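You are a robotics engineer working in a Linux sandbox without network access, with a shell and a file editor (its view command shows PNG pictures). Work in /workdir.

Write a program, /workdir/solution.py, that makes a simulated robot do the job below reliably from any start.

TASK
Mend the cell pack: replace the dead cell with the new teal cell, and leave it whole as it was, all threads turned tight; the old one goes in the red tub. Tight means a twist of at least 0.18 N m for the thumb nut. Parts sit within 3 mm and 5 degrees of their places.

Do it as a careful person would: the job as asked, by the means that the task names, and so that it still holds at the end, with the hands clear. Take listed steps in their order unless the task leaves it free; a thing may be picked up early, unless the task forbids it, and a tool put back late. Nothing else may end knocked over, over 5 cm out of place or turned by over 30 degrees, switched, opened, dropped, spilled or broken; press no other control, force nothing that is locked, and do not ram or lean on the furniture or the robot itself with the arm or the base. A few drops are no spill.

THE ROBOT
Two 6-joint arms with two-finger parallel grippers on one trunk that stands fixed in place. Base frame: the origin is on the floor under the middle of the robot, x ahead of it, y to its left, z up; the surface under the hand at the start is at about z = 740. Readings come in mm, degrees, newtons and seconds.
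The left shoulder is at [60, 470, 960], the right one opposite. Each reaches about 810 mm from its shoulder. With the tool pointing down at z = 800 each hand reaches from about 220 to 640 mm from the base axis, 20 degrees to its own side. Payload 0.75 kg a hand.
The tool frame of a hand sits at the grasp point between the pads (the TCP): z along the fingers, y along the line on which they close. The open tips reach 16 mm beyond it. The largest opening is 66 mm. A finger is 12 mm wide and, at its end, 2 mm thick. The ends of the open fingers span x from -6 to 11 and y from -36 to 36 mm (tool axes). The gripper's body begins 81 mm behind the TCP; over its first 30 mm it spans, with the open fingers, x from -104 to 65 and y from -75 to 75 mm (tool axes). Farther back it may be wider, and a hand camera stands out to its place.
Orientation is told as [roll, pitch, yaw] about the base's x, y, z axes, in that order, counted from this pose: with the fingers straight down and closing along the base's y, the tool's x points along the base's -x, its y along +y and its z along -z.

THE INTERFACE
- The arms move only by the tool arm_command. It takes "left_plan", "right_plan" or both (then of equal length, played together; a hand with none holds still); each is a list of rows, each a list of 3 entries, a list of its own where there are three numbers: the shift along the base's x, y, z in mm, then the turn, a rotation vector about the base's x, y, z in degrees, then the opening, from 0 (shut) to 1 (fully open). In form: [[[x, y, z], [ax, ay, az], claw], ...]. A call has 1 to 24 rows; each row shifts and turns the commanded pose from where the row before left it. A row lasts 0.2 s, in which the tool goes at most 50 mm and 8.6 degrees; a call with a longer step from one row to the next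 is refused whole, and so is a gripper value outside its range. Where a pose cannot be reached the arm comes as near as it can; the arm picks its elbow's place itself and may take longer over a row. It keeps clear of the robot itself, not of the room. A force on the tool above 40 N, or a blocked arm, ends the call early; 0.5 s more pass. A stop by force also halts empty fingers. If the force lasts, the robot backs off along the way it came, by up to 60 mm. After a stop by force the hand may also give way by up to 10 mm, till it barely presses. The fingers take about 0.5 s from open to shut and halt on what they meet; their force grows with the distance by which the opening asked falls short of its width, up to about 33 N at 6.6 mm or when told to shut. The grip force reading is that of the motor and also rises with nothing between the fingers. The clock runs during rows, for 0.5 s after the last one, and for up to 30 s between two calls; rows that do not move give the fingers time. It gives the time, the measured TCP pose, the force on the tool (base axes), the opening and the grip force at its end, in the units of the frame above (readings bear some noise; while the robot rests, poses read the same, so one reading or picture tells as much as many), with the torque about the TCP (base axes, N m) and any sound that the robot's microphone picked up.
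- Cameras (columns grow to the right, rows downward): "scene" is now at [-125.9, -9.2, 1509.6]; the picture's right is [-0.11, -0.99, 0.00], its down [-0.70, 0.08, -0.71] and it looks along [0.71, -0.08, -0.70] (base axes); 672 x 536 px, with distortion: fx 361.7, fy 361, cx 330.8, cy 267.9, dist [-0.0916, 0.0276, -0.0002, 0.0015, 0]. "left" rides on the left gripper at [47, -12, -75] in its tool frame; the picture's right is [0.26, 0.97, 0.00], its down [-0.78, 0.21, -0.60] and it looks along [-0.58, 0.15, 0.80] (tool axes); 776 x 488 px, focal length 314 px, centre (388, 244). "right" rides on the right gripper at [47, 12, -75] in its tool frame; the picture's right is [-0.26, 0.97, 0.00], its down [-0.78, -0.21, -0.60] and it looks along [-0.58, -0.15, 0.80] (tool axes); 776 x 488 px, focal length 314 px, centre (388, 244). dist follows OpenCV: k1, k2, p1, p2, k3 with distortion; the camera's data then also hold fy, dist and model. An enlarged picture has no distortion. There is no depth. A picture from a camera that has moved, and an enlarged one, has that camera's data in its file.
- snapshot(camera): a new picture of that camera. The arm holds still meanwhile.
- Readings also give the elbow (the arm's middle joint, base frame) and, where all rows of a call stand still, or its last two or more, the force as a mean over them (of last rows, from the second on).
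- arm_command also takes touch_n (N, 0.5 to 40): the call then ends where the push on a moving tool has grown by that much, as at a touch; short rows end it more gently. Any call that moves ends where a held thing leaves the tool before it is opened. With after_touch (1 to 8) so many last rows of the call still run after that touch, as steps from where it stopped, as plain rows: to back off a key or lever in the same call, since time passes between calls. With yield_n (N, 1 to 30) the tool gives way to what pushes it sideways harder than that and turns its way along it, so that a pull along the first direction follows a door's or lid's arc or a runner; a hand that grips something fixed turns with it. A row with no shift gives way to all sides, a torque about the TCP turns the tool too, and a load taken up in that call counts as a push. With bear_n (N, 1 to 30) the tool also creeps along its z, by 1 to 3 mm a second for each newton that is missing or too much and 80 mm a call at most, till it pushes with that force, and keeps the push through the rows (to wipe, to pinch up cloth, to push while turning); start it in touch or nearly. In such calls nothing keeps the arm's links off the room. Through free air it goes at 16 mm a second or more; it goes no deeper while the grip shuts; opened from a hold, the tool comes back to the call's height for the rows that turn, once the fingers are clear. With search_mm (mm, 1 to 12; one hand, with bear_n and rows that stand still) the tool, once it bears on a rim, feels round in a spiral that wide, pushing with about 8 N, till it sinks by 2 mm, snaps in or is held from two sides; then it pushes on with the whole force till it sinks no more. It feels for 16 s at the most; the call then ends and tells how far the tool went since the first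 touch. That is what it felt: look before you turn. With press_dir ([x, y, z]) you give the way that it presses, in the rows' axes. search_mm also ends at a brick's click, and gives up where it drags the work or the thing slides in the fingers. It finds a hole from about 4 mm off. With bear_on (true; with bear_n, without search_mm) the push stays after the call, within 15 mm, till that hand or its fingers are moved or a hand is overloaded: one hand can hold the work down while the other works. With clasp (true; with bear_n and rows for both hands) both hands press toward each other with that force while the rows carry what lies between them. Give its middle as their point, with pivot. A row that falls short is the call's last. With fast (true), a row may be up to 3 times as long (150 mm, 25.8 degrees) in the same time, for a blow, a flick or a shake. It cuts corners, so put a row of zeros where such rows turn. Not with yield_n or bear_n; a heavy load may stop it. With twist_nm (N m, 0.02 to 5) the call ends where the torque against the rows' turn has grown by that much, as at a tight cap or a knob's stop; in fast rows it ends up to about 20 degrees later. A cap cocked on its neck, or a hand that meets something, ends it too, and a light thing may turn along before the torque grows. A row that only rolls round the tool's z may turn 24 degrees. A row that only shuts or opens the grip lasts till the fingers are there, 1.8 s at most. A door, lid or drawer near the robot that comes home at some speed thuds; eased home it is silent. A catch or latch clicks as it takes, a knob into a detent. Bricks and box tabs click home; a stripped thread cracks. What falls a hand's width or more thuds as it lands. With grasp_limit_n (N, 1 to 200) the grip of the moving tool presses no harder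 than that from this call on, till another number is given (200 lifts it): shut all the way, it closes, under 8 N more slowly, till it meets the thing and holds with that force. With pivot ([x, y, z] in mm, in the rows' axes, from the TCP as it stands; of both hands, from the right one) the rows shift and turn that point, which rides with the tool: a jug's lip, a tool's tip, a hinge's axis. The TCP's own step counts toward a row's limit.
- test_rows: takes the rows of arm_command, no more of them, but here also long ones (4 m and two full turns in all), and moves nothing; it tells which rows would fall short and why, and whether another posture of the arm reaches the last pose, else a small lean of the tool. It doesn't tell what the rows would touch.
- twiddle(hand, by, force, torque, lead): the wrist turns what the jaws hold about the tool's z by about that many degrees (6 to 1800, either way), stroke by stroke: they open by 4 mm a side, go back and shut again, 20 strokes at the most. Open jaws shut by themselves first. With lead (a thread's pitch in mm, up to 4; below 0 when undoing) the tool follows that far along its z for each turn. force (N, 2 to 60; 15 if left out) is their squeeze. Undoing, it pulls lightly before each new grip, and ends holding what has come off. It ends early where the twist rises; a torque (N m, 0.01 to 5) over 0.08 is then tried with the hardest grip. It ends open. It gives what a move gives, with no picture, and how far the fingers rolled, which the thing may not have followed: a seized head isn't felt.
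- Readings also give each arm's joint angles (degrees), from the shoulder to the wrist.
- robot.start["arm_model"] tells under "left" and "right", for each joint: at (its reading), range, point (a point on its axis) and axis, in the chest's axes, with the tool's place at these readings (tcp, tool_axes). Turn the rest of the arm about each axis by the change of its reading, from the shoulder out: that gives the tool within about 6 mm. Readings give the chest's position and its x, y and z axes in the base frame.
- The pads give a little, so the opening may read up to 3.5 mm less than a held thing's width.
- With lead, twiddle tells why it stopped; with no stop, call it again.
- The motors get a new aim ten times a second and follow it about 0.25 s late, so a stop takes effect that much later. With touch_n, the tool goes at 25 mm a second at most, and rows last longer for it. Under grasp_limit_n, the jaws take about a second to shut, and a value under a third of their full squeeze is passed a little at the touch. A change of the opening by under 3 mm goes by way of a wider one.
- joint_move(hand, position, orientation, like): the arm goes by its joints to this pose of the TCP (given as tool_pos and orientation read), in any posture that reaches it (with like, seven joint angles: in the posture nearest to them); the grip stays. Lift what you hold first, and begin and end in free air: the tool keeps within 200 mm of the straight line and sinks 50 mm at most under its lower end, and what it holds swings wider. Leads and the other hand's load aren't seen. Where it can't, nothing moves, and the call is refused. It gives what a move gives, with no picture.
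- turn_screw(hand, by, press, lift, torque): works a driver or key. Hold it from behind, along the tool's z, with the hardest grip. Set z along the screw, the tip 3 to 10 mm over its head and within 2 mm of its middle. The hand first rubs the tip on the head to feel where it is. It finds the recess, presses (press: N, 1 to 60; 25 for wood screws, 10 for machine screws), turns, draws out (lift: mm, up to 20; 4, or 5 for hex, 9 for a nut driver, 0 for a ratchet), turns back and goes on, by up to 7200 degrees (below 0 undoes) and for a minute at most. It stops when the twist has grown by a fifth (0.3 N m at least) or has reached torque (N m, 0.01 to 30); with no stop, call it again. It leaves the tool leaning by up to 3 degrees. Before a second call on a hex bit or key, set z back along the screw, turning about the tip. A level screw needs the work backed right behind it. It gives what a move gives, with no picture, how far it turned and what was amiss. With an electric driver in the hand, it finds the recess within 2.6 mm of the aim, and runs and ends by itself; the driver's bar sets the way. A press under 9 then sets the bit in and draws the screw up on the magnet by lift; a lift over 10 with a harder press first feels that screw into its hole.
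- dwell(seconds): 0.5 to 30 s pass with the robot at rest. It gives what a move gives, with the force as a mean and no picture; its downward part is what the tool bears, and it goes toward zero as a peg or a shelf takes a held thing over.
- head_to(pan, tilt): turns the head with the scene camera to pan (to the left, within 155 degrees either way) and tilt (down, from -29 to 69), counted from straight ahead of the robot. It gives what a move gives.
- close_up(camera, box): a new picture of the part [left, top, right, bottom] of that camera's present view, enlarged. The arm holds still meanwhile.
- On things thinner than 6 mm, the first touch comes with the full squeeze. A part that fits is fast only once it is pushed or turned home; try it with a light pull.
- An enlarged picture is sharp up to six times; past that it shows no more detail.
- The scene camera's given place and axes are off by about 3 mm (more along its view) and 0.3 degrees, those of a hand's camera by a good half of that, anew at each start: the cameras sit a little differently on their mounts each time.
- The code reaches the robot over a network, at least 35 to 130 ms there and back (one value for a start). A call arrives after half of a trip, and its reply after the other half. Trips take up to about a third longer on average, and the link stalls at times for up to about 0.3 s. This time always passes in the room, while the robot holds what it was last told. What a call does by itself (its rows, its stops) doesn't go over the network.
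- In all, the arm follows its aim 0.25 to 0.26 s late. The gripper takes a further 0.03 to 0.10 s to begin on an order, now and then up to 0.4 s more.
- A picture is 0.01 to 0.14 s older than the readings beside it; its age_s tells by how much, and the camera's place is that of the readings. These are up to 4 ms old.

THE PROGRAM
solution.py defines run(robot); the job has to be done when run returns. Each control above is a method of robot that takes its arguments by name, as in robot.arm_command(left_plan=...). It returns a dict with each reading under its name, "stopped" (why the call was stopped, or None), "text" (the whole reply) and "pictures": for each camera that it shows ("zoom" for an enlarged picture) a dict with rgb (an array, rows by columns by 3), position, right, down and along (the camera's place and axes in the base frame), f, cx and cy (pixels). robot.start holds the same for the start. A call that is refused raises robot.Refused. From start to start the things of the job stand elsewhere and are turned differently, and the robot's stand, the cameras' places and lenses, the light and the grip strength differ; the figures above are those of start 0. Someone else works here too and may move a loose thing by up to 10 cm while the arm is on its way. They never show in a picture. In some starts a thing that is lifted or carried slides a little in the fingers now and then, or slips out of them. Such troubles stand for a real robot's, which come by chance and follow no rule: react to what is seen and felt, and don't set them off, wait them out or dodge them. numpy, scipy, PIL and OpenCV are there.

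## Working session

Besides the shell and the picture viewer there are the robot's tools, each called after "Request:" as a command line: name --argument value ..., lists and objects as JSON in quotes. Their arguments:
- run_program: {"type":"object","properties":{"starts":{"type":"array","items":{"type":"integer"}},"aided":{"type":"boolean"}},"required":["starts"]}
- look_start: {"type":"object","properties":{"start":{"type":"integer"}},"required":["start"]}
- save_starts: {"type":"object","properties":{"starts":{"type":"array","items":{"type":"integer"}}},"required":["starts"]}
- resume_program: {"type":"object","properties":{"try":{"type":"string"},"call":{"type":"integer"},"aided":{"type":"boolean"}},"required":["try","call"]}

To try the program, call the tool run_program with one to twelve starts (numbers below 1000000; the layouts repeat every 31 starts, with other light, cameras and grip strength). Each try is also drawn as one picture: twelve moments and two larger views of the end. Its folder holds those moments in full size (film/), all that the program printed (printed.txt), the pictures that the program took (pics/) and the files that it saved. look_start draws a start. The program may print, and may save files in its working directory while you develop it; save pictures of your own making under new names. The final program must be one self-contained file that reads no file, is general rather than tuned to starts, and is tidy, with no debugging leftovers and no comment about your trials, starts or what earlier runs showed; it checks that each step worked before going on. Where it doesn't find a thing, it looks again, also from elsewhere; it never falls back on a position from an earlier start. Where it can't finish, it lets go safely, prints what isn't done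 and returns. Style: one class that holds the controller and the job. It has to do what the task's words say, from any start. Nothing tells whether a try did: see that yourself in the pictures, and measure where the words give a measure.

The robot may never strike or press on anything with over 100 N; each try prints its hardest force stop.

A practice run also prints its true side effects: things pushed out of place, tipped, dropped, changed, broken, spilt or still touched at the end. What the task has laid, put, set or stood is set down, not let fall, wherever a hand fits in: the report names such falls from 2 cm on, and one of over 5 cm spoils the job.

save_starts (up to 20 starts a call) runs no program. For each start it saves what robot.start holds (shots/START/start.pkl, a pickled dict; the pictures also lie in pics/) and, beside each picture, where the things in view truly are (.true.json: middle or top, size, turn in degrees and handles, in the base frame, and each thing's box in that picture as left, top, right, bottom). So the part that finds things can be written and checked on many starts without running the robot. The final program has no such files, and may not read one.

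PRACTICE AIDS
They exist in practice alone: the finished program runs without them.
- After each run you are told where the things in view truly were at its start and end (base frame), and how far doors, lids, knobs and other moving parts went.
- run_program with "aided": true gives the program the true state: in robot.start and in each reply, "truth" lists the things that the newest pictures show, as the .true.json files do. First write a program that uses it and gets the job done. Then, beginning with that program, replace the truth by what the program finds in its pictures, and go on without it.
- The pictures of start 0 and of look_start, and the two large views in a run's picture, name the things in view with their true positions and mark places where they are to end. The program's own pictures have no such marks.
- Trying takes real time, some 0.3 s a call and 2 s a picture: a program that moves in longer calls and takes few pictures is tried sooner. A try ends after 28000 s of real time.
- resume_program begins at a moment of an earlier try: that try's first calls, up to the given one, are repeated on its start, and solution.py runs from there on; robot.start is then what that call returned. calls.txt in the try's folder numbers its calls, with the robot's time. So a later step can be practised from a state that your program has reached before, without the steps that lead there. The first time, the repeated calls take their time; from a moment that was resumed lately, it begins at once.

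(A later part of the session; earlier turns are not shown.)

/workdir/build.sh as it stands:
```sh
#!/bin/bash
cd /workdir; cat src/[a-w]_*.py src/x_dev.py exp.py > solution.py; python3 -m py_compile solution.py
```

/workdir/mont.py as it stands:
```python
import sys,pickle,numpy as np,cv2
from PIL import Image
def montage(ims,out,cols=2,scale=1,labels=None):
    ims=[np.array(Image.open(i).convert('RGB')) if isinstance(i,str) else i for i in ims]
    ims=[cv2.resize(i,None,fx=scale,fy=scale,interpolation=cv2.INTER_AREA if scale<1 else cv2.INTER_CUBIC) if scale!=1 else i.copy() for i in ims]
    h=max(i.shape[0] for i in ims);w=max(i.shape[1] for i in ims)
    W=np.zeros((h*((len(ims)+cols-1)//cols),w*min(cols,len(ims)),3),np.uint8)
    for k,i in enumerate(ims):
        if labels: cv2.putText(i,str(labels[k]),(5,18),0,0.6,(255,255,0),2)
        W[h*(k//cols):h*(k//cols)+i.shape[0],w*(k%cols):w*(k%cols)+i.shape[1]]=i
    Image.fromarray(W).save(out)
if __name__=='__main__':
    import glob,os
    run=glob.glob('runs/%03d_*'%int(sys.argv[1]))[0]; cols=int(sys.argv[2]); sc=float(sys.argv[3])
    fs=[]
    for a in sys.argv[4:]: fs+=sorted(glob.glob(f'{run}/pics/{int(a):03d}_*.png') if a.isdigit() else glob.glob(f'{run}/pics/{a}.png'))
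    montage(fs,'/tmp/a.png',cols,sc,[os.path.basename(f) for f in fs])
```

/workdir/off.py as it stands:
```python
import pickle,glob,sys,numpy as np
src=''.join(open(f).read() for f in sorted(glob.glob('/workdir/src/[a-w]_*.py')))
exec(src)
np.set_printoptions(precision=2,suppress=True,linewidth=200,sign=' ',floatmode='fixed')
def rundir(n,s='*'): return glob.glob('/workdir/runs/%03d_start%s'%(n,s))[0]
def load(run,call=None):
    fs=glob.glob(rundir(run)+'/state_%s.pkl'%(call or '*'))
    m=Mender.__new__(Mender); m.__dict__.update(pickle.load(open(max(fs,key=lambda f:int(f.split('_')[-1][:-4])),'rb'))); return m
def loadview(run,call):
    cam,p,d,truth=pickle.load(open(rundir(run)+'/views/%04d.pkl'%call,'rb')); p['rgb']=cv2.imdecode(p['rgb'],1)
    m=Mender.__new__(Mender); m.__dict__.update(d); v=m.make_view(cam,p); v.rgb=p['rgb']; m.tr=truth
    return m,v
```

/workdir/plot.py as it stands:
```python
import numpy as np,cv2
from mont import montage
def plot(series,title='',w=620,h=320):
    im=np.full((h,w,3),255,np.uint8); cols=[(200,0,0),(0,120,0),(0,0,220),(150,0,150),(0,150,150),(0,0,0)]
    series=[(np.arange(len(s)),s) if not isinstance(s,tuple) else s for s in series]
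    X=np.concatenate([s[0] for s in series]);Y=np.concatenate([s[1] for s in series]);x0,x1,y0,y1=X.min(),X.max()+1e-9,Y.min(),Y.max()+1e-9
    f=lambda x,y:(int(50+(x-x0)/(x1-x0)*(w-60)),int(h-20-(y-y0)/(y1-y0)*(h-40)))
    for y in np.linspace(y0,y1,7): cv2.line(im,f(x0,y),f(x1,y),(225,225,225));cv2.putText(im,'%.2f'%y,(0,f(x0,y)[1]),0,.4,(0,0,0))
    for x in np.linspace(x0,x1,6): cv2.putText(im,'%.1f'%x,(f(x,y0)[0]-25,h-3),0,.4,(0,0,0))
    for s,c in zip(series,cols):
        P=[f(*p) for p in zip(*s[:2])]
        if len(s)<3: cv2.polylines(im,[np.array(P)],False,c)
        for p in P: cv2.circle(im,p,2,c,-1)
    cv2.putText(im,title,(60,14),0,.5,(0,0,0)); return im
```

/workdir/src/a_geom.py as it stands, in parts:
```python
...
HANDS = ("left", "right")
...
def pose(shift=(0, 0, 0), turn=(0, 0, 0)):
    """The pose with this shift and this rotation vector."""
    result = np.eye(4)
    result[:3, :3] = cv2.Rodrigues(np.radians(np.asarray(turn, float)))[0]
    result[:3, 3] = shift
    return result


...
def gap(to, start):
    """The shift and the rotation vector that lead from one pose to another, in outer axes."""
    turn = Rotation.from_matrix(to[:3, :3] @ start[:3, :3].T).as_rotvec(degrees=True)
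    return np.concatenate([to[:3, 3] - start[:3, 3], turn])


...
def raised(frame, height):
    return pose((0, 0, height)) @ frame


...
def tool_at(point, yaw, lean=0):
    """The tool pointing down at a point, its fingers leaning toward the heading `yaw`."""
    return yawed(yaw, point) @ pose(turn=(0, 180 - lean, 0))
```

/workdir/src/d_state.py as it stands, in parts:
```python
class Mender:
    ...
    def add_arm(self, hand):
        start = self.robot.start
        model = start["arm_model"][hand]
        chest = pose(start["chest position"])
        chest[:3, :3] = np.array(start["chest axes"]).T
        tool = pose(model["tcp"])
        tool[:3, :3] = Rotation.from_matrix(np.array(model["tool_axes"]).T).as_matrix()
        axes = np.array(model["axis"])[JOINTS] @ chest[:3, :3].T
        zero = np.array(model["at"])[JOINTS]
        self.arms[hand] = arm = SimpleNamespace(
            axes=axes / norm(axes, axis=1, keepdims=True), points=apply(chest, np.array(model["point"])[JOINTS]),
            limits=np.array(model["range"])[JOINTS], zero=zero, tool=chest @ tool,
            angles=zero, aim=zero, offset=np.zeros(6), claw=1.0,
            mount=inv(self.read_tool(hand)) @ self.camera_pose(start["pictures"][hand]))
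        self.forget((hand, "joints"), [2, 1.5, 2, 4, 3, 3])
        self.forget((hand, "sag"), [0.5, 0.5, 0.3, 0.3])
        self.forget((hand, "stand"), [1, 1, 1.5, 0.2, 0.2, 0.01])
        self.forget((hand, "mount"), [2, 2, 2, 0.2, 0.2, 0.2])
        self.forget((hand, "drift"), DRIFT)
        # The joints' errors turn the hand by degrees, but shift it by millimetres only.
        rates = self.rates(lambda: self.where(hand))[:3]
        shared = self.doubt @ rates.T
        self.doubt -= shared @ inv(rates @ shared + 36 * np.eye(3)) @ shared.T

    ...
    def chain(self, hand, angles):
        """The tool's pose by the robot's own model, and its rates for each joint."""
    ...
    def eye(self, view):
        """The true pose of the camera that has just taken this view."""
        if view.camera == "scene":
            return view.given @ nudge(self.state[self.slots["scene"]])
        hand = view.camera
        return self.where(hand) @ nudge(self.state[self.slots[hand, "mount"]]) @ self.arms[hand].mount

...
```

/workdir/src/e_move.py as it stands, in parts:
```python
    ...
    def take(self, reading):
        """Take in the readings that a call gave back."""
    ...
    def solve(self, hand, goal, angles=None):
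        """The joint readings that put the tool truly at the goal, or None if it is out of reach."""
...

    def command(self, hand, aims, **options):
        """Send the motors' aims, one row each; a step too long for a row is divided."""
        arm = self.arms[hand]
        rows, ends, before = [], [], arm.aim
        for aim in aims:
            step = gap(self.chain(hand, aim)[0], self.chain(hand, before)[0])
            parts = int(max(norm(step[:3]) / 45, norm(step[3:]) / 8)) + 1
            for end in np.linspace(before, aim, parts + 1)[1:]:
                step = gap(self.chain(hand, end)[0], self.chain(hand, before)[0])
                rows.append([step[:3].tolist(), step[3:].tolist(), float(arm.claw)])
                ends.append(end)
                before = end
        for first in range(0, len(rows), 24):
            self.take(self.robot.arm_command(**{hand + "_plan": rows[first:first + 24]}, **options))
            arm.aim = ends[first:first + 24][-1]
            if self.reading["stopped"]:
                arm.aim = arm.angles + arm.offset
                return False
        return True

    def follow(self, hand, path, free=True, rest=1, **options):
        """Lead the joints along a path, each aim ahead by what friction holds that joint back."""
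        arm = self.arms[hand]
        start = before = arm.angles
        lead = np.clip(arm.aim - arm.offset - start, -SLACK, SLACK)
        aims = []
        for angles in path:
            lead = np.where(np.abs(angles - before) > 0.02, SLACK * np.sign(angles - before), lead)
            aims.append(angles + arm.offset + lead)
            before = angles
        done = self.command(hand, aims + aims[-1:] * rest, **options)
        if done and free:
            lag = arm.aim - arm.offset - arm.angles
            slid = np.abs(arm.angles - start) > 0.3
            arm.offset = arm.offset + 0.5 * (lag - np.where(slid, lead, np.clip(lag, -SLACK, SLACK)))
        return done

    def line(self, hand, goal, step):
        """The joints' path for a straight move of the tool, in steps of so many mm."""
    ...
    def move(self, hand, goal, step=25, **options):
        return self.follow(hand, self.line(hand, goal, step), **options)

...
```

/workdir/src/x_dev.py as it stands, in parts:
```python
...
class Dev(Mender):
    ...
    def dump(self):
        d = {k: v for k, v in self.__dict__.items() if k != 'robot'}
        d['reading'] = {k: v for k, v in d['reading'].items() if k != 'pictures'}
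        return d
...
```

```bash
cd /workdir && cut -c1-130 runs/013_start5/printed.txt | head -66
```

```text
y 0 [520.2, 471.9, 951.7] [-6.6, -0.7, 2.6] [-3.1  21.46 81.5   6.79 76.56 -2.12] [-11.6, -0.8, -2.4] [-0.03, -0.24, 0.06]
y 1 [520.4, 472.0, 951.8] [-6.6, -0.7, 2.6] [-3.11 21.47 81.46  6.79 76.55 -2.12] [-11.0, -1.4, -2.1] [-0.03, -0.23, 0.08]
y 2 [520.5, 472.0, 951.9] [-6.6, -0.7, 2.7] [-3.12 21.48 81.43  6.8  76.57 -2.08] [-11.4, -0.5, -1.3] [-0.03, -0.24, 0.05]
y 3 [520.6, 472.1, 951.9] [-6.6, -0.7, 2.7] [-3.13 21.5  81.38  6.8  76.59 -2.08] [-8.7, -1.2, -1.7] [0.0, -0.17, 0.04]
y 4 [520.6, 472.3, 952.0] [-6.6, -0.7, 2.6] [-3.14 21.5  81.37  6.77 76.6  -2.13] [-11.0, -1.6, -2.4] [-0.02, -0.25, 0.03]
y 5 [520.5, 472.4, 952.2] [-6.6, -0.7, 2.6] [-3.16 21.47 81.38  6.79 76.62 -2.14] [-10.8, -0.8, -1.9] [-0.03, -0.24, 0.1]
y 6 [520.6, 473.4, 952.1] [-6.6, -0.7, 2.6] [-3.29 21.53 81.31  6.79 76.69 -2.31] [-10.8, -1.1, -1.4] [0.01, -0.22, 0.08]
y 7 [520.7, 473.5, 952.1] [-6.6, -0.7, 2.6] [-3.3  21.54 81.29  6.79 76.68 -2.31] [-9.1, -1.0, -1.4] [-0.02, -0.21, 0.08]
y 8 [520.8, 473.6, 952.2] [-6.6, -0.7, 2.6] [-3.31 21.54 81.27  6.79 76.68 -2.32] [-9.0, -0.4, -2.4] [-0.01, -0.22, 0.07]
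y 9 [520.8, 473.6, 952.2] [-6.6, -0.7, 2.6] [-3.31 21.57 81.23  6.79 76.73 -2.31] [-8.2, -1.2, -1.6] [-0.04, -0.17, 0.08]
y 10 [520.9, 473.7, 952.2] [-6.6, -0.7, 2.6] [-3.32 21.58 81.21  6.78 76.73 -2.32] [-8.3, -1.5, -1.4] [-0.03, -0.19, 0.03]
y 11 [521.0, 473.8, 952.2] [-6.6, -0.7, 2.7] [-3.34 21.59 81.2   6.79 76.72 -2.28] [-7.6, -0.3, 0.3] [-0.02, -0.16, 0.07]
y 12 [521.0, 473.8, 952.2] [-6.6, -0.7, 2.7] [-3.34 21.59 81.2   6.79 76.72 -2.28] [-7.0, -1.5, -0.1] [0.0, -0.17, 0.02]
y 13 [521.1, 473.9, 952.2] [-6.6, -0.7, 2.6] [-3.35 21.6  81.18  6.81 76.71 -2.39] [-3.1, -0.2, 1.6] [-0.02, 0.04, 0.0]
y 14 [521.2, 474.1, 952.1] [-6.6, -0.7, 2.6] [-3.38 21.62 81.17  6.8  76.7  -2.4 ] [-3.0, -0.9, 1.4] [-0.01, 0.05, 0.05]
y 15 [521.2, 474.2, 952.0] [-6.6, -0.7, 2.6] [-3.39 21.63 81.17  6.8  76.69 -2.4 ] [-2.7, -1.0, 0.4] [-0.04, 0.06, 0.02]
y 16 [521.0, 475.4, 951.9] [-6.6, -0.7, 2.6] [-3.53 21.62 81.2   6.79 76.71 -2.58] [-8.0, -1.6, -0.6] [-0.02, -0.05, 0.05]
y 17 [521.1, 475.5, 951.9] [-6.6, -0.7, 2.6] [-3.54 21.65 81.16  6.79 76.73 -2.58] [-8.9, -0.7, -0.4] [-0.04, -0.07, 0.05]
y 18 [521.1, 475.5, 951.9] [-6.6, -0.7, 2.6] [-3.54 21.66 81.14  6.79 76.75 -2.58] [-7.6, -1.1, 0.0] [-0.03, -0.05, 0.04]
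y 19 [521.2, 475.6, 951.9] [-6.6, -0.7, 2.6] [-3.56 21.67 81.13  6.8  76.74 -2.59] [-6.7, 0.3, 0.1] [-0.01, -0.04, 0.04]
roll 0 [521.1, 478.2, 951.6] [-5.6, -0.7, 2.6] [-3.43 21.67 81.1   5.72 76.72 -2.2 ] [-6.3, 0.2, -1.0] [-0.07, -0.05, 0.02]
roll 1 [521.1, 478.3, 951.4] [-5.1, -0.7, 2.6] [-3.23 21.68 81.1   5.22 76.7  -1.89] [-4.4, 0.5, -0.2] [-0.07, 0.03, -0.03]
roll 2 [521.1, 478.0, 951.3] [-5.0, -0.7, 2.6] [-3.18 21.69 81.1   5.17 76.69 -1.81] [-3.1, 0.6, 2.2] [-0.06, 0.17, -0.04]
roll 3 [521.1, 477.9, 951.3] [-5.0, -0.7, 2.6] [-3.17 21.69 81.1   5.18 76.69 -1.81] [-2.5, 0.2, 0.8] [-0.05, 0.17, -0.02]
roll 4 [521.1, 477.9, 951.2] [-5.0, -0.7, 2.6] [-3.17 21.7  81.11  5.18 76.68 -1.81] [-2.9, 1.3, 0.5] [-0.06, 0.16, -0.03]
roll 5 [521.2, 477.8, 951.2] [-5.0, -0.7, 2.6] [-3.15 21.71 81.09  5.18 76.67 -1.8 ] [-3.2, 1.0, 0.9] [-0.03, 0.13, -0.03]
roll 6 [521.2, 477.8, 951.1] [-5.0, -0.7, 2.6] [-3.15 21.72 81.1   5.18 76.67 -1.8 ] [-3.6, 0.3, -0.3] [-0.04, 0.0, -0.03]
roll 7 [521.2, 478.0, 951.1] [-5.0, -0.7, 2.6] [-3.15 21.72 81.09  5.11 76.67 -1.79] [-4.7, 1.0, -0.7] [-0.05, -0.04, 0.01]
roll 8 [521.3, 477.9, 951.1] [-5.0, -0.7, 2.6] [-3.14 21.73 81.08  5.12 76.66 -1.79] [-4.5, -0.2, -0.7] [-0.07, -0.04, 0.01]
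roll 9 [521.4, 477.9, 951.0] [-5.0, -0.6, 2.6] [-3.13 21.77 81.03  5.1  76.7  -1.73] [-4.8, -0.2, 0.8] [-0.05, -0.08, -0.04]
roll 10 [521.4, 477.8, 950.9] [-4.5, -0.6, 2.6] [-2.91 21.77 81.02  4.61 76.68 -1.41] [-7.0, 0.8, -1.1] [-0.06, -0.26, 0.04]
roll 11 [521.4, 477.8, 950.9] [-4.5, -0.6, 2.6] [-2.91 21.79 80.99  4.61 76.71 -1.41] [-6.4, 1.1, -1.0] [-0.05, -0.23, -0.01]
roll 12 [521.5, 477.8, 951.0] [-4.5, -0.6, 2.6] [-2.91 21.79 80.97  4.61 76.71 -1.41] [-6.3, -0.4, 0.1] [-0.05, -0.23, 0.01]
roll 13 [521.5, 477.7, 951.0] [-4.4, -0.6, 2.6] [-2.88 21.79 80.97  4.57 76.71 -1.39] [-5.9, 0.3, -0.1] [-0.06, -0.15, -0.02]
roll 14 [521.6, 477.7, 951.0] [-4.4, -0.6, 2.6] [-2.88 21.8  80.96  4.57 76.7  -1.39] [-6.2, 1.1, 0.0] [-0.05, -0.1, 0.01]
roll 15 [521.6, 477.6, 951.0] [-4.4, -0.6, 2.6] [-2.87 21.8  80.96  4.57 76.7  -1.39] [-5.6, -0.1, -1.0] [-0.06, -0.18, 0.01]
yaw 0 [521.7, 477.6, 950.9] [-4.4, -0.5, 4.1] [-2.84 21.81 80.95  4.49 76.69  0.19] [1.6, 0.5, 3.1] [-0.09, 0.17, -0.01]
yaw 1 [521.7, 477.5, 950.7] [-4.4, -0.5, 4.1] [-2.83 21.81 80.99  4.5  76.63  0.2 ] [3.7, -0.2, 3.1] [-0.1, 0.16, -0.03]
yaw 2 [521.6, 477.5, 950.6] [-4.4, -0.5, 4.1] [-2.83 21.81 81.01  4.5  76.63  0.2 ] [2.7, 1.3, 2.3] [-0.11, 0.13, -0.03]
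yaw 3 [521.5, 477.4, 950.5] [-4.4, -0.5, 4.1] [-2.82 21.81 81.03  4.5  76.63  0.2 ] [2.3, 0.6, 1.4] [-0.08, 0.14, -0.01]
yaw 4 [521.4, 477.4, 950.3] [-4.4, -0.5, 4.1] [-2.82 21.8  81.08  4.5  76.59  0.2 ] [2.3, 1.4, 1.7] [-0.07, 0.17, -0.03]
yaw 5 [521.8, 477.4, 950.2] [-4.4, -0.6, 4.3] [-2.81 21.82 81.08  4.5  76.48  0.39] [5.4, 1.2, 3.0] [-0.07, 0.23, -0.03]
yaw 6 [522.2, 477.3, 949.8] [-4.3, -0.8, 4.6] [-2.76 21.78 81.21  4.41 76.19  0.72] [4.8, 0.8, 2.1] [-0.07, -0.13, 0.0]
yaw 7 [522.0, 477.2, 949.7] [-4.3, -0.8, 4.5] [-2.74 21.78 81.24  4.4  76.2   0.68] [3.3, -0.1, 1.9] [-0.05, -0.1, 0.02]
yaw 8 [521.9, 477.2, 949.6] [-4.3, -0.7, 4.5] [-2.74 21.79 81.24  4.39 76.23  0.69] [1.5, -0.1, 0.6] [-0.04, -0.11, 0.04]
yaw 9 [521.9, 477.2, 949.5] [-4.3, -0.7, 4.5] [-2.74 21.8  81.24  4.39 76.23  0.69] [1.3, 0.0, 0.5] [0.0, -0.1, 0.02]
yaw 10 [521.8, 477.2, 949.4] [-4.3, -0.7, 4.5] [-2.74 21.8  81.26  4.39 76.23  0.69] [0.9, 0.6, 0.7] [-0.04, -0.1, 0.0]
yaw 11 [521.7, 477.2, 949.3] [-4.3, -0.7, 4.9] [-2.74 21.79 81.29  4.38 76.22  1.08] [1.2, 0.1, 0.6] [-0.07, -0.09, 0.04]
yaw 12 [522.0, 477.3, 949.1] [-4.3, -0.6, 4.9] [-2.75 21.86 81.23  4.38 76.22  1.08] [1.6, 1.1, 1.7] [-0.07, -0.08, 0.0]
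yaw 13 [521.9, 477.3, 949.1] [-4.3, -0.6, 4.9] [-2.75 21.83 81.27  4.38 76.19  1.08] [1.4, 0.4, 0.6] [-0.11, -0.09, -0.01]
yaw 14 [521.8, 477.3, 949.0] [-4.3, -0.6, 4.9] [-2.75 21.83 81.29  4.38 76.19  1.08] [0.1, 0.4, 0.9] [-0.07, -0.07, 0.01]
yaw 15 [521.8, 477.3, 948.9] [-4.2, -0.6, 4.9] [-2.71 21.84 81.29  4.3  76.19  1.11] [1.0, 0.9, 0.3] [-0.07, -0.08, 0.01]
outback 0 [521.7, 475.5, 949.0] [-4.5, -0.6, 4.7] [-2.62 21.83 81.3   4.61 76.22  0.92]
outback 1 [521.4, 476.4, 949.0] [-4.1, -0.5, 4.9] [-2.57 21.83 81.28  4.2  76.31  1.3 ]
outback 2 [522.2, 475.9, 948.9] [-4.3, -0.7, 4.7] [-2.58 21.85 81.27  4.39 76.1   1.06]
outback 3 [521.7, 475.6, 948.8] [-4.4, -0.5, 4.8] [-2.59 21.88 81.26  4.5  76.28  1.1 ]
outback 4 [521.9, 475.8, 948.8] [-4.3, -0.6, 4.8] [-2.57 21.87 81.27  4.41 76.19  1.11]
outback 5 [522.3, 476.4, 948.5] [-4.4, -0.7, 4.8] [-2.68 21.88 81.31  4.5  76.02  0.99]
outback 6 [520.9, 476.6, 948.4] [-4.3, -0.3, 4.7] [-2.68 21.87 81.34  4.4  76.39  0.97]
outback 7 [521.1, 477.4, 948.3] [-4.1, -0.5, 4.9] [-2.69 21.83 81.41  4.21 76.22  1.13]
outback 8 [521.1, 477.0, 948.3] [-4.3, -0.5, 4.9] [-2.72 21.83 81.42  4.39 76.22  1.09]
outback 9 [521.2, 477.1, 948.3] [-4.3, -0.5, 4.9] [-2.73 21.84 81.4   4.39 76.21  1.09]
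outback 10 [522.1, 476.9, 948.5] [-4.4, -0.6, 4.9] [-2.75 21.88 81.32  4.52 76.08  1.01]
outback 11 [521.4, 477.1, 948.4] [-4.5, -0.4, 4.9] [-2.82 21.87 81.36  4.61 76.23  0.92]
outback2 0 [520.8, 477.3, 948.3] [-4.2, -0.3, 4.6] [-2.72 21.89 81.32  4.29 76.43  0.87]
outback2 1 [521.3, 477.4, 948.3] [-4.3, -0.4, 4.6] [-2.77 21.91 81.3   4.4  76.32  0.77]
```

```bash
cd /workdir && python3 - <<'EOF'
import re
s=open('src/e_move.py').read()
old=s[s.index("    def command("):s.index("    def follow(")]
new='''    def command(self, hand, aims, **options):
        """Send the motors' aims, one row each; a step too long for a row is divided."""
        arm = self.arms[hand]
        longest = 3 if options.get("fast") else 1
        ends = [arm.aim]
        for aim in aims:
            step = gap(self.chain(hand, aim)[0], self.chain(hand, ends[-1])[0])
            parts = int(max(norm(step[:3]) / 45, norm(step[3:]) / 8) / longest) + 1
            ends += list(np.linspace(ends[-1], aim, parts + 1)[1:])
        for first in range(1, len(ends), 24):
            rows = []
            for arm.aim in ends[first:first + 24]:
                step = gap(self.chain(hand, arm.aim)[0], arm.sent)
                shift, turn = step[:3].round(1), step[3:].round(2)
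                arm.sent[:3, :3] = pose(turn=turn)[:3, :3] @ arm.sent[:3, :3]
                arm.sent[:3, 3] += shift
                rows.append([shift.tolist(), turn.tolist(), float(arm.claw)])
            self.take(self.robot.arm_command(**{hand + "_plan": rows}, **options))
            if self.reading["stopped"]:
                arm.aim = arm.angles + arm.offset
                arm.sent = self.chain(hand, arm.aim)[0]
                return False
        return True

'''
open('src/e_move.py','w').write(s.replace(old,new))
s=open('src/d_state.py').read()
s=s.replace("angles=zero, aim=zero, offset=np.zeros(6), claw=1.0,","angles=zero, aim=zero, sent=tool_at(start[hand + \"_tool_pos\"], 0), offset=np.zeros(6), claw=1.0,")
open('src/d_state.py','w').write(s)
EOF
cat > exp.py <<'EOF'
RESUME=None
def experiment(m):
    m.move('right',tool_at((290,-330,1070),0))
    rng=np.random.default_rng(1); D=[]
    for h,sg in (('left',1),('right',-1)):
      a=m.arms[h]
      def go(tag,aims):
        p=(a.aim.copy(),a.angles.copy()); m.command(h,aims); D.append((tag,p,np.array(aims),a.angles.copy(),m.reading[h+'_contact_force'],m.reading[h+'_moment'],h))
      for i in range(28):
        r=rng.uniform(300,570); az=np.radians(sg*rng.uniform(-35,10)); z=rng.uniform(900,960)
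        G=tool_at((60+r*np.cos(az),sg*470+r*np.sin(az),z+20),np.degrees(az)+rng.uniform(-85,85))@pose(turn=rng.normal(size=3)*4)
        try:
            path=m.line(h,G,25); go('far',path+path[-1:])
            path=m.line(h,raised(G,(-35,35)[i%2]),5); go(('down','up')[i%2],path+path[-1:])
        except RuntimeError: pass
      m.move(h,tool_at((300,sg*470,1070),0))
    _pk.dump(D,open('D.pkl','wb'))
EOF
./build.sh
```

```text
(no output)
```

Request:
run_program --starts '[5,12,16]' --aided true

```text
start 5: the program ran to its end; ended at 321 s after 114 calls; force stops 0; side effects: none; picture: runs/014_start5/film.png
truly, at the start (base frame, mm): cell pack base middle [475.0, 215.0, 794.0], turned -106.0 degrees; teal cell middle [494.0, 278.0, 785.0], turned -106.0 degrees; teal cell middle [486.0, 253.0, 785.0], turned -106.0 degrees; teal cell middle [479.0, 228.0, 785.0], turned -106.0 degrees; teal cell middle [639.0, 115.0, 772.0], turned 174.0 degrees; teal cell middle [464.0, 178.0, 785.0], turned -106.0 degrees; teal cell middle [457.0, 153.0, 785.0], turned -106.0 degrees; cell spacer middle [475.0, 215.0, 805.0], turned -106.0 degrees; charge board middle [475.0, 216.0, 823.0], turned -106.0 degrees; pack cover middle [475.0, 215.0, 832.0], turned -106.0 degrees; thumb nut middle [502.0, 308.0, 844.0], turned -106.0 degrees; thumb nut middle [449.0, 123.0, 844.0], turned -106.0 degrees; dead cell middle [472.0, 203.0, 785.0], turned -106.0 degrees; red tub top [432.0, -28.0, 744.0], turned -90.0 degrees; reject tub middle [432.0, -28.0, 757.0], turned -90.0 degrees; cell holder middle [587.0, -28.0, 750.0], turned -90.0 degrees
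truly, at the end (base frame, mm): cell pack base middle [475.0, 215.0, 794.0], turned -106.0 degrees; teal cell middle [494.0, 278.0, 785.0], turned -106.0 degrees; teal cell middle [486.0, 253.0, 785.0], turned -106.0 degrees; teal cell middle [479.0, 228.0, 785.0], turned -106.0 degrees; teal cell middle [639.0, 115.0, 772.0], turned 174.0 degrees; teal cell middle [464.0, 178.0, 785.0], turned -106.0 degrees; teal cell middle [457.0, 153.0, 785.0], turned -106.0 degrees; cell spacer middle [475.0, 215.0, 805.0], turned -106.0 degrees; charge board middle [475.0, 216.0, 823.0], turned -106.0 degrees; pack cover middle [475.0, 215.0, 832.0], turned -106.0 degrees; thumb nut middle [502.0, 308.0, 844.0], turned -106.0 degrees; thumb nut middle [449.0, 123.0, 844.0], turned -106.0 degrees; dead cell middle [472.0, 203.0, 785.0], turned -106.0 degrees; red tub top [432.0, -28.0, 744.0], turned -90.0 degrees; turbine casing middle [412.0, 625.0, 762.0], turned 180.0 degrees; processor cooler middle [527.0, -495.0, 757.0], turned -90.0 degrees
MARK end 114 t 321.1
cpu 4.820252572

start 12: the program ran to its end; ended at 318 s after 114 calls; force stops 0; side effects: none; picture: runs/014_start12/film.png
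truly, at the start (base frame, mm): cell pack base middle [465.0, 239.0, 794.0], turned -99.0 degrees; teal cell middle [475.0, 303.0, 785.0], turned -99.0 degrees; teal cell middle [471.0, 278.0, 785.0], turned -99.0 degrees; teal cell middle [467.0, 252.0, 785.0], turned -99.0 degrees; teal cell middle [575.0, 134.0, 772.0], turned 104.0 degrees; teal cell middle [458.0, 201.0, 785.0], turned -99.0 degrees; teal cell middle [454.0, 175.0, 785.0], turned -99.0 degrees; cell spacer middle [465.0, 239.0, 805.0], turned -99.0 degrees; charge board middle [464.0, 239.0, 823.0], turned -99.0 degrees; pack cover middle [465.0, 239.0, 832.0], turned -99.0 degrees; thumb nut middle [480.0, 334.0, 844.0], turned -99.0 degrees; thumb nut middle [449.0, 144.0, 844.0], turned -99.0 degrees; dead cell middle [463.0, 226.0, 785.0], turned -99.0 degrees; red tub top [432.0, -78.0, 744.0], turned -90.0 degrees; reject tub middle [432.0, -78.0, 757.0], turned -90.0 degrees; cell holder middle [587.0, -78.0, 750.0], turned -90.0 degrees
truly, at the end (base frame, mm): cell pack base middle [465.0, 239.0, 794.0], turned -99.0 degrees; teal cell middle [475.0, 303.0, 785.0], turned -99.0 degrees; teal cell middle [471.0, 278.0, 785.0], turned -99.0 degrees; teal cell middle [467.0, 252.0, 785.0], turned -99.0 degrees; teal cell middle [575.0, 134.0, 772.0], turned 104.0 degrees; teal cell middle [458.0, 201.0, 785.0], turned -99.0 degrees; teal cell middle [454.0, 175.0, 785.0], turned -99.0 degrees; cell spacer middle [465.0, 239.0, 805.0], turned -99.0 degrees; charge board middle [464.0, 239.0, 823.0], turned -99.0 degrees; pack cover middle [465.0, 239.0, 832.0], turned -99.0 degrees; thumb nut middle [480.0, 334.0, 844.0], turned -99.0 degrees; thumb nut middle [449.0, 144.0, 844.0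], turned -99.0 degrees; dead cell middle [463.0, 226.0, 785.0], turned -99.0 degrees; red tub top [432.0, -78.0, 744.0], turned -90.0 degrees; turbine casing middle [412.0, 575.0, 762.0], turned 180.0 degrees; spacer ring middle [387.0, 682.0, 760.0], turned -90.0 degrees
MARK end 114 t 318.2
cpu 4.807489235

start 16: the program ran to its end; ended at 326 s after 114 calls; force stops 0; side effects: none; picture: runs/014_start16/film.png
truly, at the start (base frame, mm): cell pack base middle [472.0, 326.0, 794.0], turned -145.0 degrees; teal cell middle [525.0, 363.0, 785.0], turned -145.0 degrees; teal cell middle [504.0, 348.0, 785.0], turned -145.0 degrees; teal cell middle [483.0, 333.0, 785.0], turned -145.0 degrees; teal cell middle [317.0, 151.0, 772.0], turned -109.0 degrees; teal cell middle [440.0, 303.0, 785.0], turned -145.0 degrees; teal cell middle [419.0, 288.0, 785.0], turned -145.0 degrees; cell spacer middle [472.0, 326.0, 805.0], turned -145.0 degrees; charge board middle [472.0, 326.0, 823.0], turned -145.0 degrees; pack cover middle [472.0, 326.0, 832.0], turned -145.0 degrees; thumb nut middle [551.0, 381.0, 844.0], turned -145.0 degrees; thumb nut middle [394.0, 270.0, 844.0], turned -145.0 degrees; dead cell middle [462.0, 318.0, 785.0], turned -145.0 degrees; red tub top [414.0, -71.0, 744.0], turned -105.0 degrees; reject tub middle [414.0, -71.0, 757.0], turned -105.0 degrees; turbine casing middle [362.0, 575.0, 762.0], turned 180.0 degrees
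truly, at the end (base frame, mm): cell pack base middle [472.0, 326.0, 794.0], turned -145.0 degrees; teal cell middle [525.0, 363.0, 785.0], turned -145.0 degrees; teal cell middle [504.0, 348.0, 785.0], turned -145.0 degrees; teal cell middle [483.0, 333.0, 785.0], turned -145.0 degrees; teal cell middle [317.0, 151.0, 772.0], turned -109.0 degrees; teal cell middle [440.0, 303.0, 785.0], turned -145.0 degrees; teal cell middle [419.0, 288.0, 785.0], turned -145.0 degrees; cell spacer middle [472.0, 326.0, 805.0], turned -145.0 degrees; charge board middle [472.0, 326.0, 823.0], turned -145.0 degrees; pack cover middle [472.0, 326.0, 832.0], turned -145.0 degrees; thumb nut middle [551.0, 381.0, 844.0], turned -145.0 degrees; thumb nut middle [394.0, 270.0, 844.0], turned -145.0 degrees; dead cell middle [462.0, 318.0, 785.0], turned -145.0 degrees; red tub top [414.0, -71.0, 744.0], turned -105.0 degrees; turbine casing middle [362.0, 575.0, 762.0], turned 180.0 degrees; processor cooler middle [477.0, -545.0, 757.0], turned -90.0 degrees
MARK end 114 t 326.3
cpu 4.815668372
```

```bash
cd /workdir && cat > t8.py <<'EOF'
from off import *
from plot import *
for run in (14,15,16):
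  m=load(run); DD=pickle.load(open(rundir(run)+'/D.pkl','rb'))
  for h in HANDS:
    D=[x for x in DD if x[6]==h]; A=[];E=[];K=[]
    for x in D:
        q=x[3]; T,J=m.chain(h,q); B=inv(J); R=T[:3,:3]; lev=np.degrees(J[2])/400
        P=np.vstack([x[1][1]+(x[1][0]-x[1][1]),x[2]]); d=P[-1]-P[max(-len(P),-4)]; s=np.sign(d)
        ok=(np.abs(q-x[1][1])>0.5)&(np.sign(q-x[1][1])==s)&(np.abs(d)>0.1)
        A.append(np.hstack([np.diag(s),np.eye(6),B[:,:3],B[:,3:]@R,np.diag(lev)[:,1:2],np.diag(s*(-lev-1))[:,1:2],np.diag(lev)[:,2:5],(B[:,:3]@R)[:,:2]])); E.append(x[2][-1]-q); K.append(ok)
    A=np.array(A);E=np.array(E);K=np.array(K)
    for n in (12,18,20,23,25):
        a=A[K][:,:n]; pr=np.array([1]*6+[1]*6+[8]*3+[.7]*3+[2,1,1,1,1,2,2])[:n]
        w=np.linalg.solve(a.T@a+np.diag(.15**2/pr**2),a.T@E[K]); R=E-A[:,:,:n]@w
        print(run,h[0],n,np.array([R[K[:,j],j].std() for j in range(6)]),*((w[:6],w[6:12],w[12:15],w[15:18],w[18:]) if n in(25,) else ()))
EOF
python3 t8.py
```

```text
14 l 12 [ 0.13  0.51  0.46  0.22  0.31  0.25]
14 l 18 [ 0.08  0.26  0.24  0.13  0.23  0.21]
14 l 20 [ 0.08  0.13  0.24  0.13  0.23  0.20]
14 l 23 [ 0.08  0.13  0.24  0.12  0.23  0.20]
14 l 25 [ 0.08  0.13  0.24  0.12  0.22  0.21] [ 0.18  1.07  0.48  0.08  0.13  0.19] [-0.09  0.16 -0.40 -0.04  0.23 -0.04] [ 0.03 -0.72 -7.58] [-0.06  0.27  0.02] [ 1.50  1.05  0.02  0.62  0.68 -0.29  0.10]
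14 r 12 [ 0.16  0.60  0.60  0.29  0.41  0.22]
14 r 18 [ 0.11  0.26  0.24  0.13  0.20  0.16]
14 r 20 [ 0.11  0.15  0.24  0.14  0.20  0.16]
14 r 23 [ 0.11  0.15  0.24  0.13  0.20  0.16]
14 r 25 [ 0.11  0.15  0.23  0.12  0.20  0.17] [ 0.19  0.95  0.53  0.12  0.22  0.15] [-0.04  0.12  0.14  0.07 -0.17 -0.04] [  0.15   0.81 -13.78] [ 0.34  0.25 -0.02] [ 1.26  0.86  0.56  0.73 -0.03 -0.01 -0.24]Traceback (most recent call last):
  File "/workdir/t8.py", line 4, in <module>
    m=load(run); DD=pickle.load(open(rundir(run)+'/D.pkl','rb'))
  File "/workdir/off.py", line 7, in load
    fs=glob.glob(rundir(run)+'/state_%s.pkl'%(call or '*'))
                 ~~~~~~^^^^^
  File "/workdir/off.py", line 5, in rundir
    def rundir(n,s='*'): return glob.glob('/workdir/runs/%03d_start%s'%(n,s))[0]
                                ~~~~~~~~~~~~~~~~~~~~~~~~~~~~~~~~~~~~~~~~~~~~~^^^
IndexError: list index out of range
```

```bash
cd /workdir && sed -i "s/^def rundir.*/def rundir(n): return glob.glob('\/workdir\/runs\/%03d_start%s'%(n if isinstance(n,tuple) else (n,'*')))[0]/" off.py && sed -i 's/for run in (14,15,16)/for run in ((14,5),(14,12),(14,16))/; s/for n in (12,18,20,23,25)/for n in (20,)/; s/if n in(25,)/if n in(20,)/' t8.py && cat >> t8.py <<'EOF'
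    if run==(14,12) and h=='left':
        for x,r,k in list(zip(D,R,K))[:30]: print(x[0][:4].ljust(4),'r %.0f'%norm(m.chain(h,x[3])[0][:2,3]-(60,470)),r*k,x[3]-x[1][1])
EOF
python3 t8.py
```

```text
(14, 5) l 20 [ 0.08  0.13  0.24  0.13  0.23  0.20] [ 0.18  1.07  0.47  0.11  0.14  0.19] [-0.10  0.16 -0.40 -0.04  0.20 -0.04] [ 0.18 -0.80 -7.60] [-0.04  0.31  0.02] [ 1.51  1.05]
(14, 5) r 20 [ 0.11  0.15  0.24  0.14  0.20  0.16] [ 0.19  0.95  0.54  0.13  0.21  0.15] [-0.05  0.14 -0.25  0.05 -0.18 -0.03] [  0.12   0.85 -13.69] [ 0.30  0.25 -0.03] [ 1.27  0.85]
(14, 12) l 20 [ 0.16  0.26  0.39  0.12  0.28  0.23] [ 0.20  1.02  0.39  0.11  0.19  0.27] [-0.05 -0.61 -0.02 -0.01  0.14  0.03] [ 2.75 -0.51 -7.83] [-0.21  0.35 -0.02] [ 1.05  0.90]
far  r 431 [ 0.11  0.17 -0.00 -0.15  0.07  0.13] [-32.11  17.70   9.44   2.68 -29.81  52.66]
down r 437 [ 0.00  0.10  0.01 -0.00  0.04  0.00] [ 0.04  2.53  2.35  0.02 -5.88  0.20]
far  r 409 [ 0.02  0.35 -0.27  0.02  0.30 -0.07] [ 19.12  -5.49   5.32  -3.09   0.95 -31.59]
up   r 407 [-0.00 -0.31  0.44  0.00 -0.40  0.00] [ 0.05 -1.53 -3.98 -0.20  6.92 -0.26]
far  r 380 [-0.02 -0.09  0.25  0.08 -0.13 -0.13] [  5.38  -2.43   7.99  -2.01  -4.41 -58.02]
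down r 380 [-0.00 -0.09  0.19  0.00 -0.36  0.00] [ 0.04  0.96  3.46 -0.11 -6.06 -0.33]
far  r 372 [ 0.14  0.00 -0.29  0.00  0.33  0.20] [ -1.32  -0.11 -14.53   0.40  24.90  95.24]
up   r 374 [ 0.00  0.00 -0.24  0.00  0.25 -0.00] [-0.03 -0.36 -5.41  0.02  6.48  0.10]
far  r 341 [-0.08 -0.00 -0.26 -0.16  0.12  0.04] [ -23.08  -11.06   24.63    2.66  -25.91 -154.96]
down r 343 [-0.00 -0.20  0.07  0.00  0.13 -0.00] [-0.30  1.65  3.69 -0.03 -6.80 -0.29]
far  r 542 [ 0.17  0.57 -0.76  0.00  0.01  0.09] [ 41.60  41.95 -71.71   0.41  35.17  71.41]
up   r 546 [-0.00 -0.39  0.64  0.00 -0.48 -0.00] [  0.18   2.76 -11.46   0.01   8.74   0.39]
far  r 459 [ 0.42 -0.22 -0.02  0.00  0.16  0.02] [ -9.92 -21.90  43.84  -0.01 -20.59   5.22]
down r 458 [ 0.00  0.00  0.21  0.00 -0.25 -0.00] [ 0.01  0.02  4.38 -0.18 -5.61 -0.00]
far  r 518 [-0.03  0.12 -0.45 -0.12  0.25 -0.22] [-19.89  12.69 -27.71   3.21  15.80 -59.90]
up   r 519 [ 0.00 -0.46  0.66 -0.00 -0.56 -0.00] [-0.22  1.44 -9.32  0.20  8.15  0.01]
far  r 528 [ 0.09 -0.00  0.00 -0.12 -0.11  0.02] [-6.14  0.39  4.76 -4.69 -6.70 50.91]
down r 530 [-0.00 -0.00  0.84 -0.00 -0.77 -0.00] [-0.02  0.20  5.53 -0.09 -5.99  0.38]
far  r 492 [-0.15 -0.02  0.23  0.00 -0.07 -0.01] [  1.07  -4.35  11.80  -0.17  -2.61 -35.51]
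up   r 492 [-0.00 -0.00  0.62 -0.00 -0.32  0.00] [-0.01 -0.45 -5.04  0.18  6.06 -0.40]
far  r 340 [-0.08 -0.12  0.10  0.03 -0.00 -0.41] [ 13.78 -31.86  43.95   3.72 -14.35  22.41]
down r 339 [-0.00 -0.00  0.00  0.00 -0.03  0.00] [-0.00  0.38  4.52  0.26 -6.55 -0.61]
far  r 547 [-0.12 -0.25  0.05  0.00  0.26 -0.04] [-14.56  40.46 -68.22  -0.11  25.17  52.32]
up   r 546 [ 0.00 -0.05  0.04 -0.00 -0.06 -0.07] [ -0.15   2.91 -12.54   0.21   9.75   0.55]
far  r 521 [ 0.06 -0.00 -0.00  0.01 -0.00  0.19] [ 35.66  -8.17  22.47  -4.22 -11.91 -91.60]
down r 522 [ 0.00 -0.00 -0.22 -0.00 -0.01 -0.00] [ 0.02  0.31  5.63  0.01 -6.16  0.06]
far  r 345 [-0.03 -0.02 -0.07  0.13  0.02  0.00] [-20.64 -34.08  57.56  12.01 -25.97   7.55]
up   r 345 [ 0.00 -0.16  0.25  0.00  0.05 -0.05] [-0.28 -2.53 -3.62 -0.48  6.20  1.24]
far  r 399 [-0.04  0.26 -0.15 -0.13  0.18 -0.17] [-10.88   9.65 -16.14  -6.38   7.79  32.09]
down r 401 [ 0.00 -0.01 -0.15 -0.00  0.15  0.00] [-0.19  2.35  3.36  0.18 -5.78 -0.63]
(14, 12) r 20 [ 0.14  0.17  0.30  0.16  0.23  0.23] [ 0.15  0.92  0.47  0.15  0.18  0.18] [ 0.01  0.24 -0.60  0.08 -0.08  0.10] [ -1.35  -0.18 -12.32] [ 0.35  0.41  0.04] [ 1.14  0.76]
(14, 16) l 20 [ 0.12  0.17  0.35  0.12  0.29  0.19] [ 0.15  0.97  0.51  0.12  0.18  0.19] [ 0.10 -0.19 -0.42  0.06  0.34  0.09] [ 0.45  0.94 -6.64] [-0.03  0.22 -0.04] [ 1.29  0.86]
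(14, 16) r 20 [ 0.12  0.20  0.28  0.11  0.25  0.18] [ 0.18  1.04  0.46  0.12  0.27  0.24] [ 0.08 -0.07 -0.43 -0.05  0.17  0.11] [ -0.10  -0.41 -14.28] [ 0.59  0.33  0.06] [ 1.21  0.57]
```

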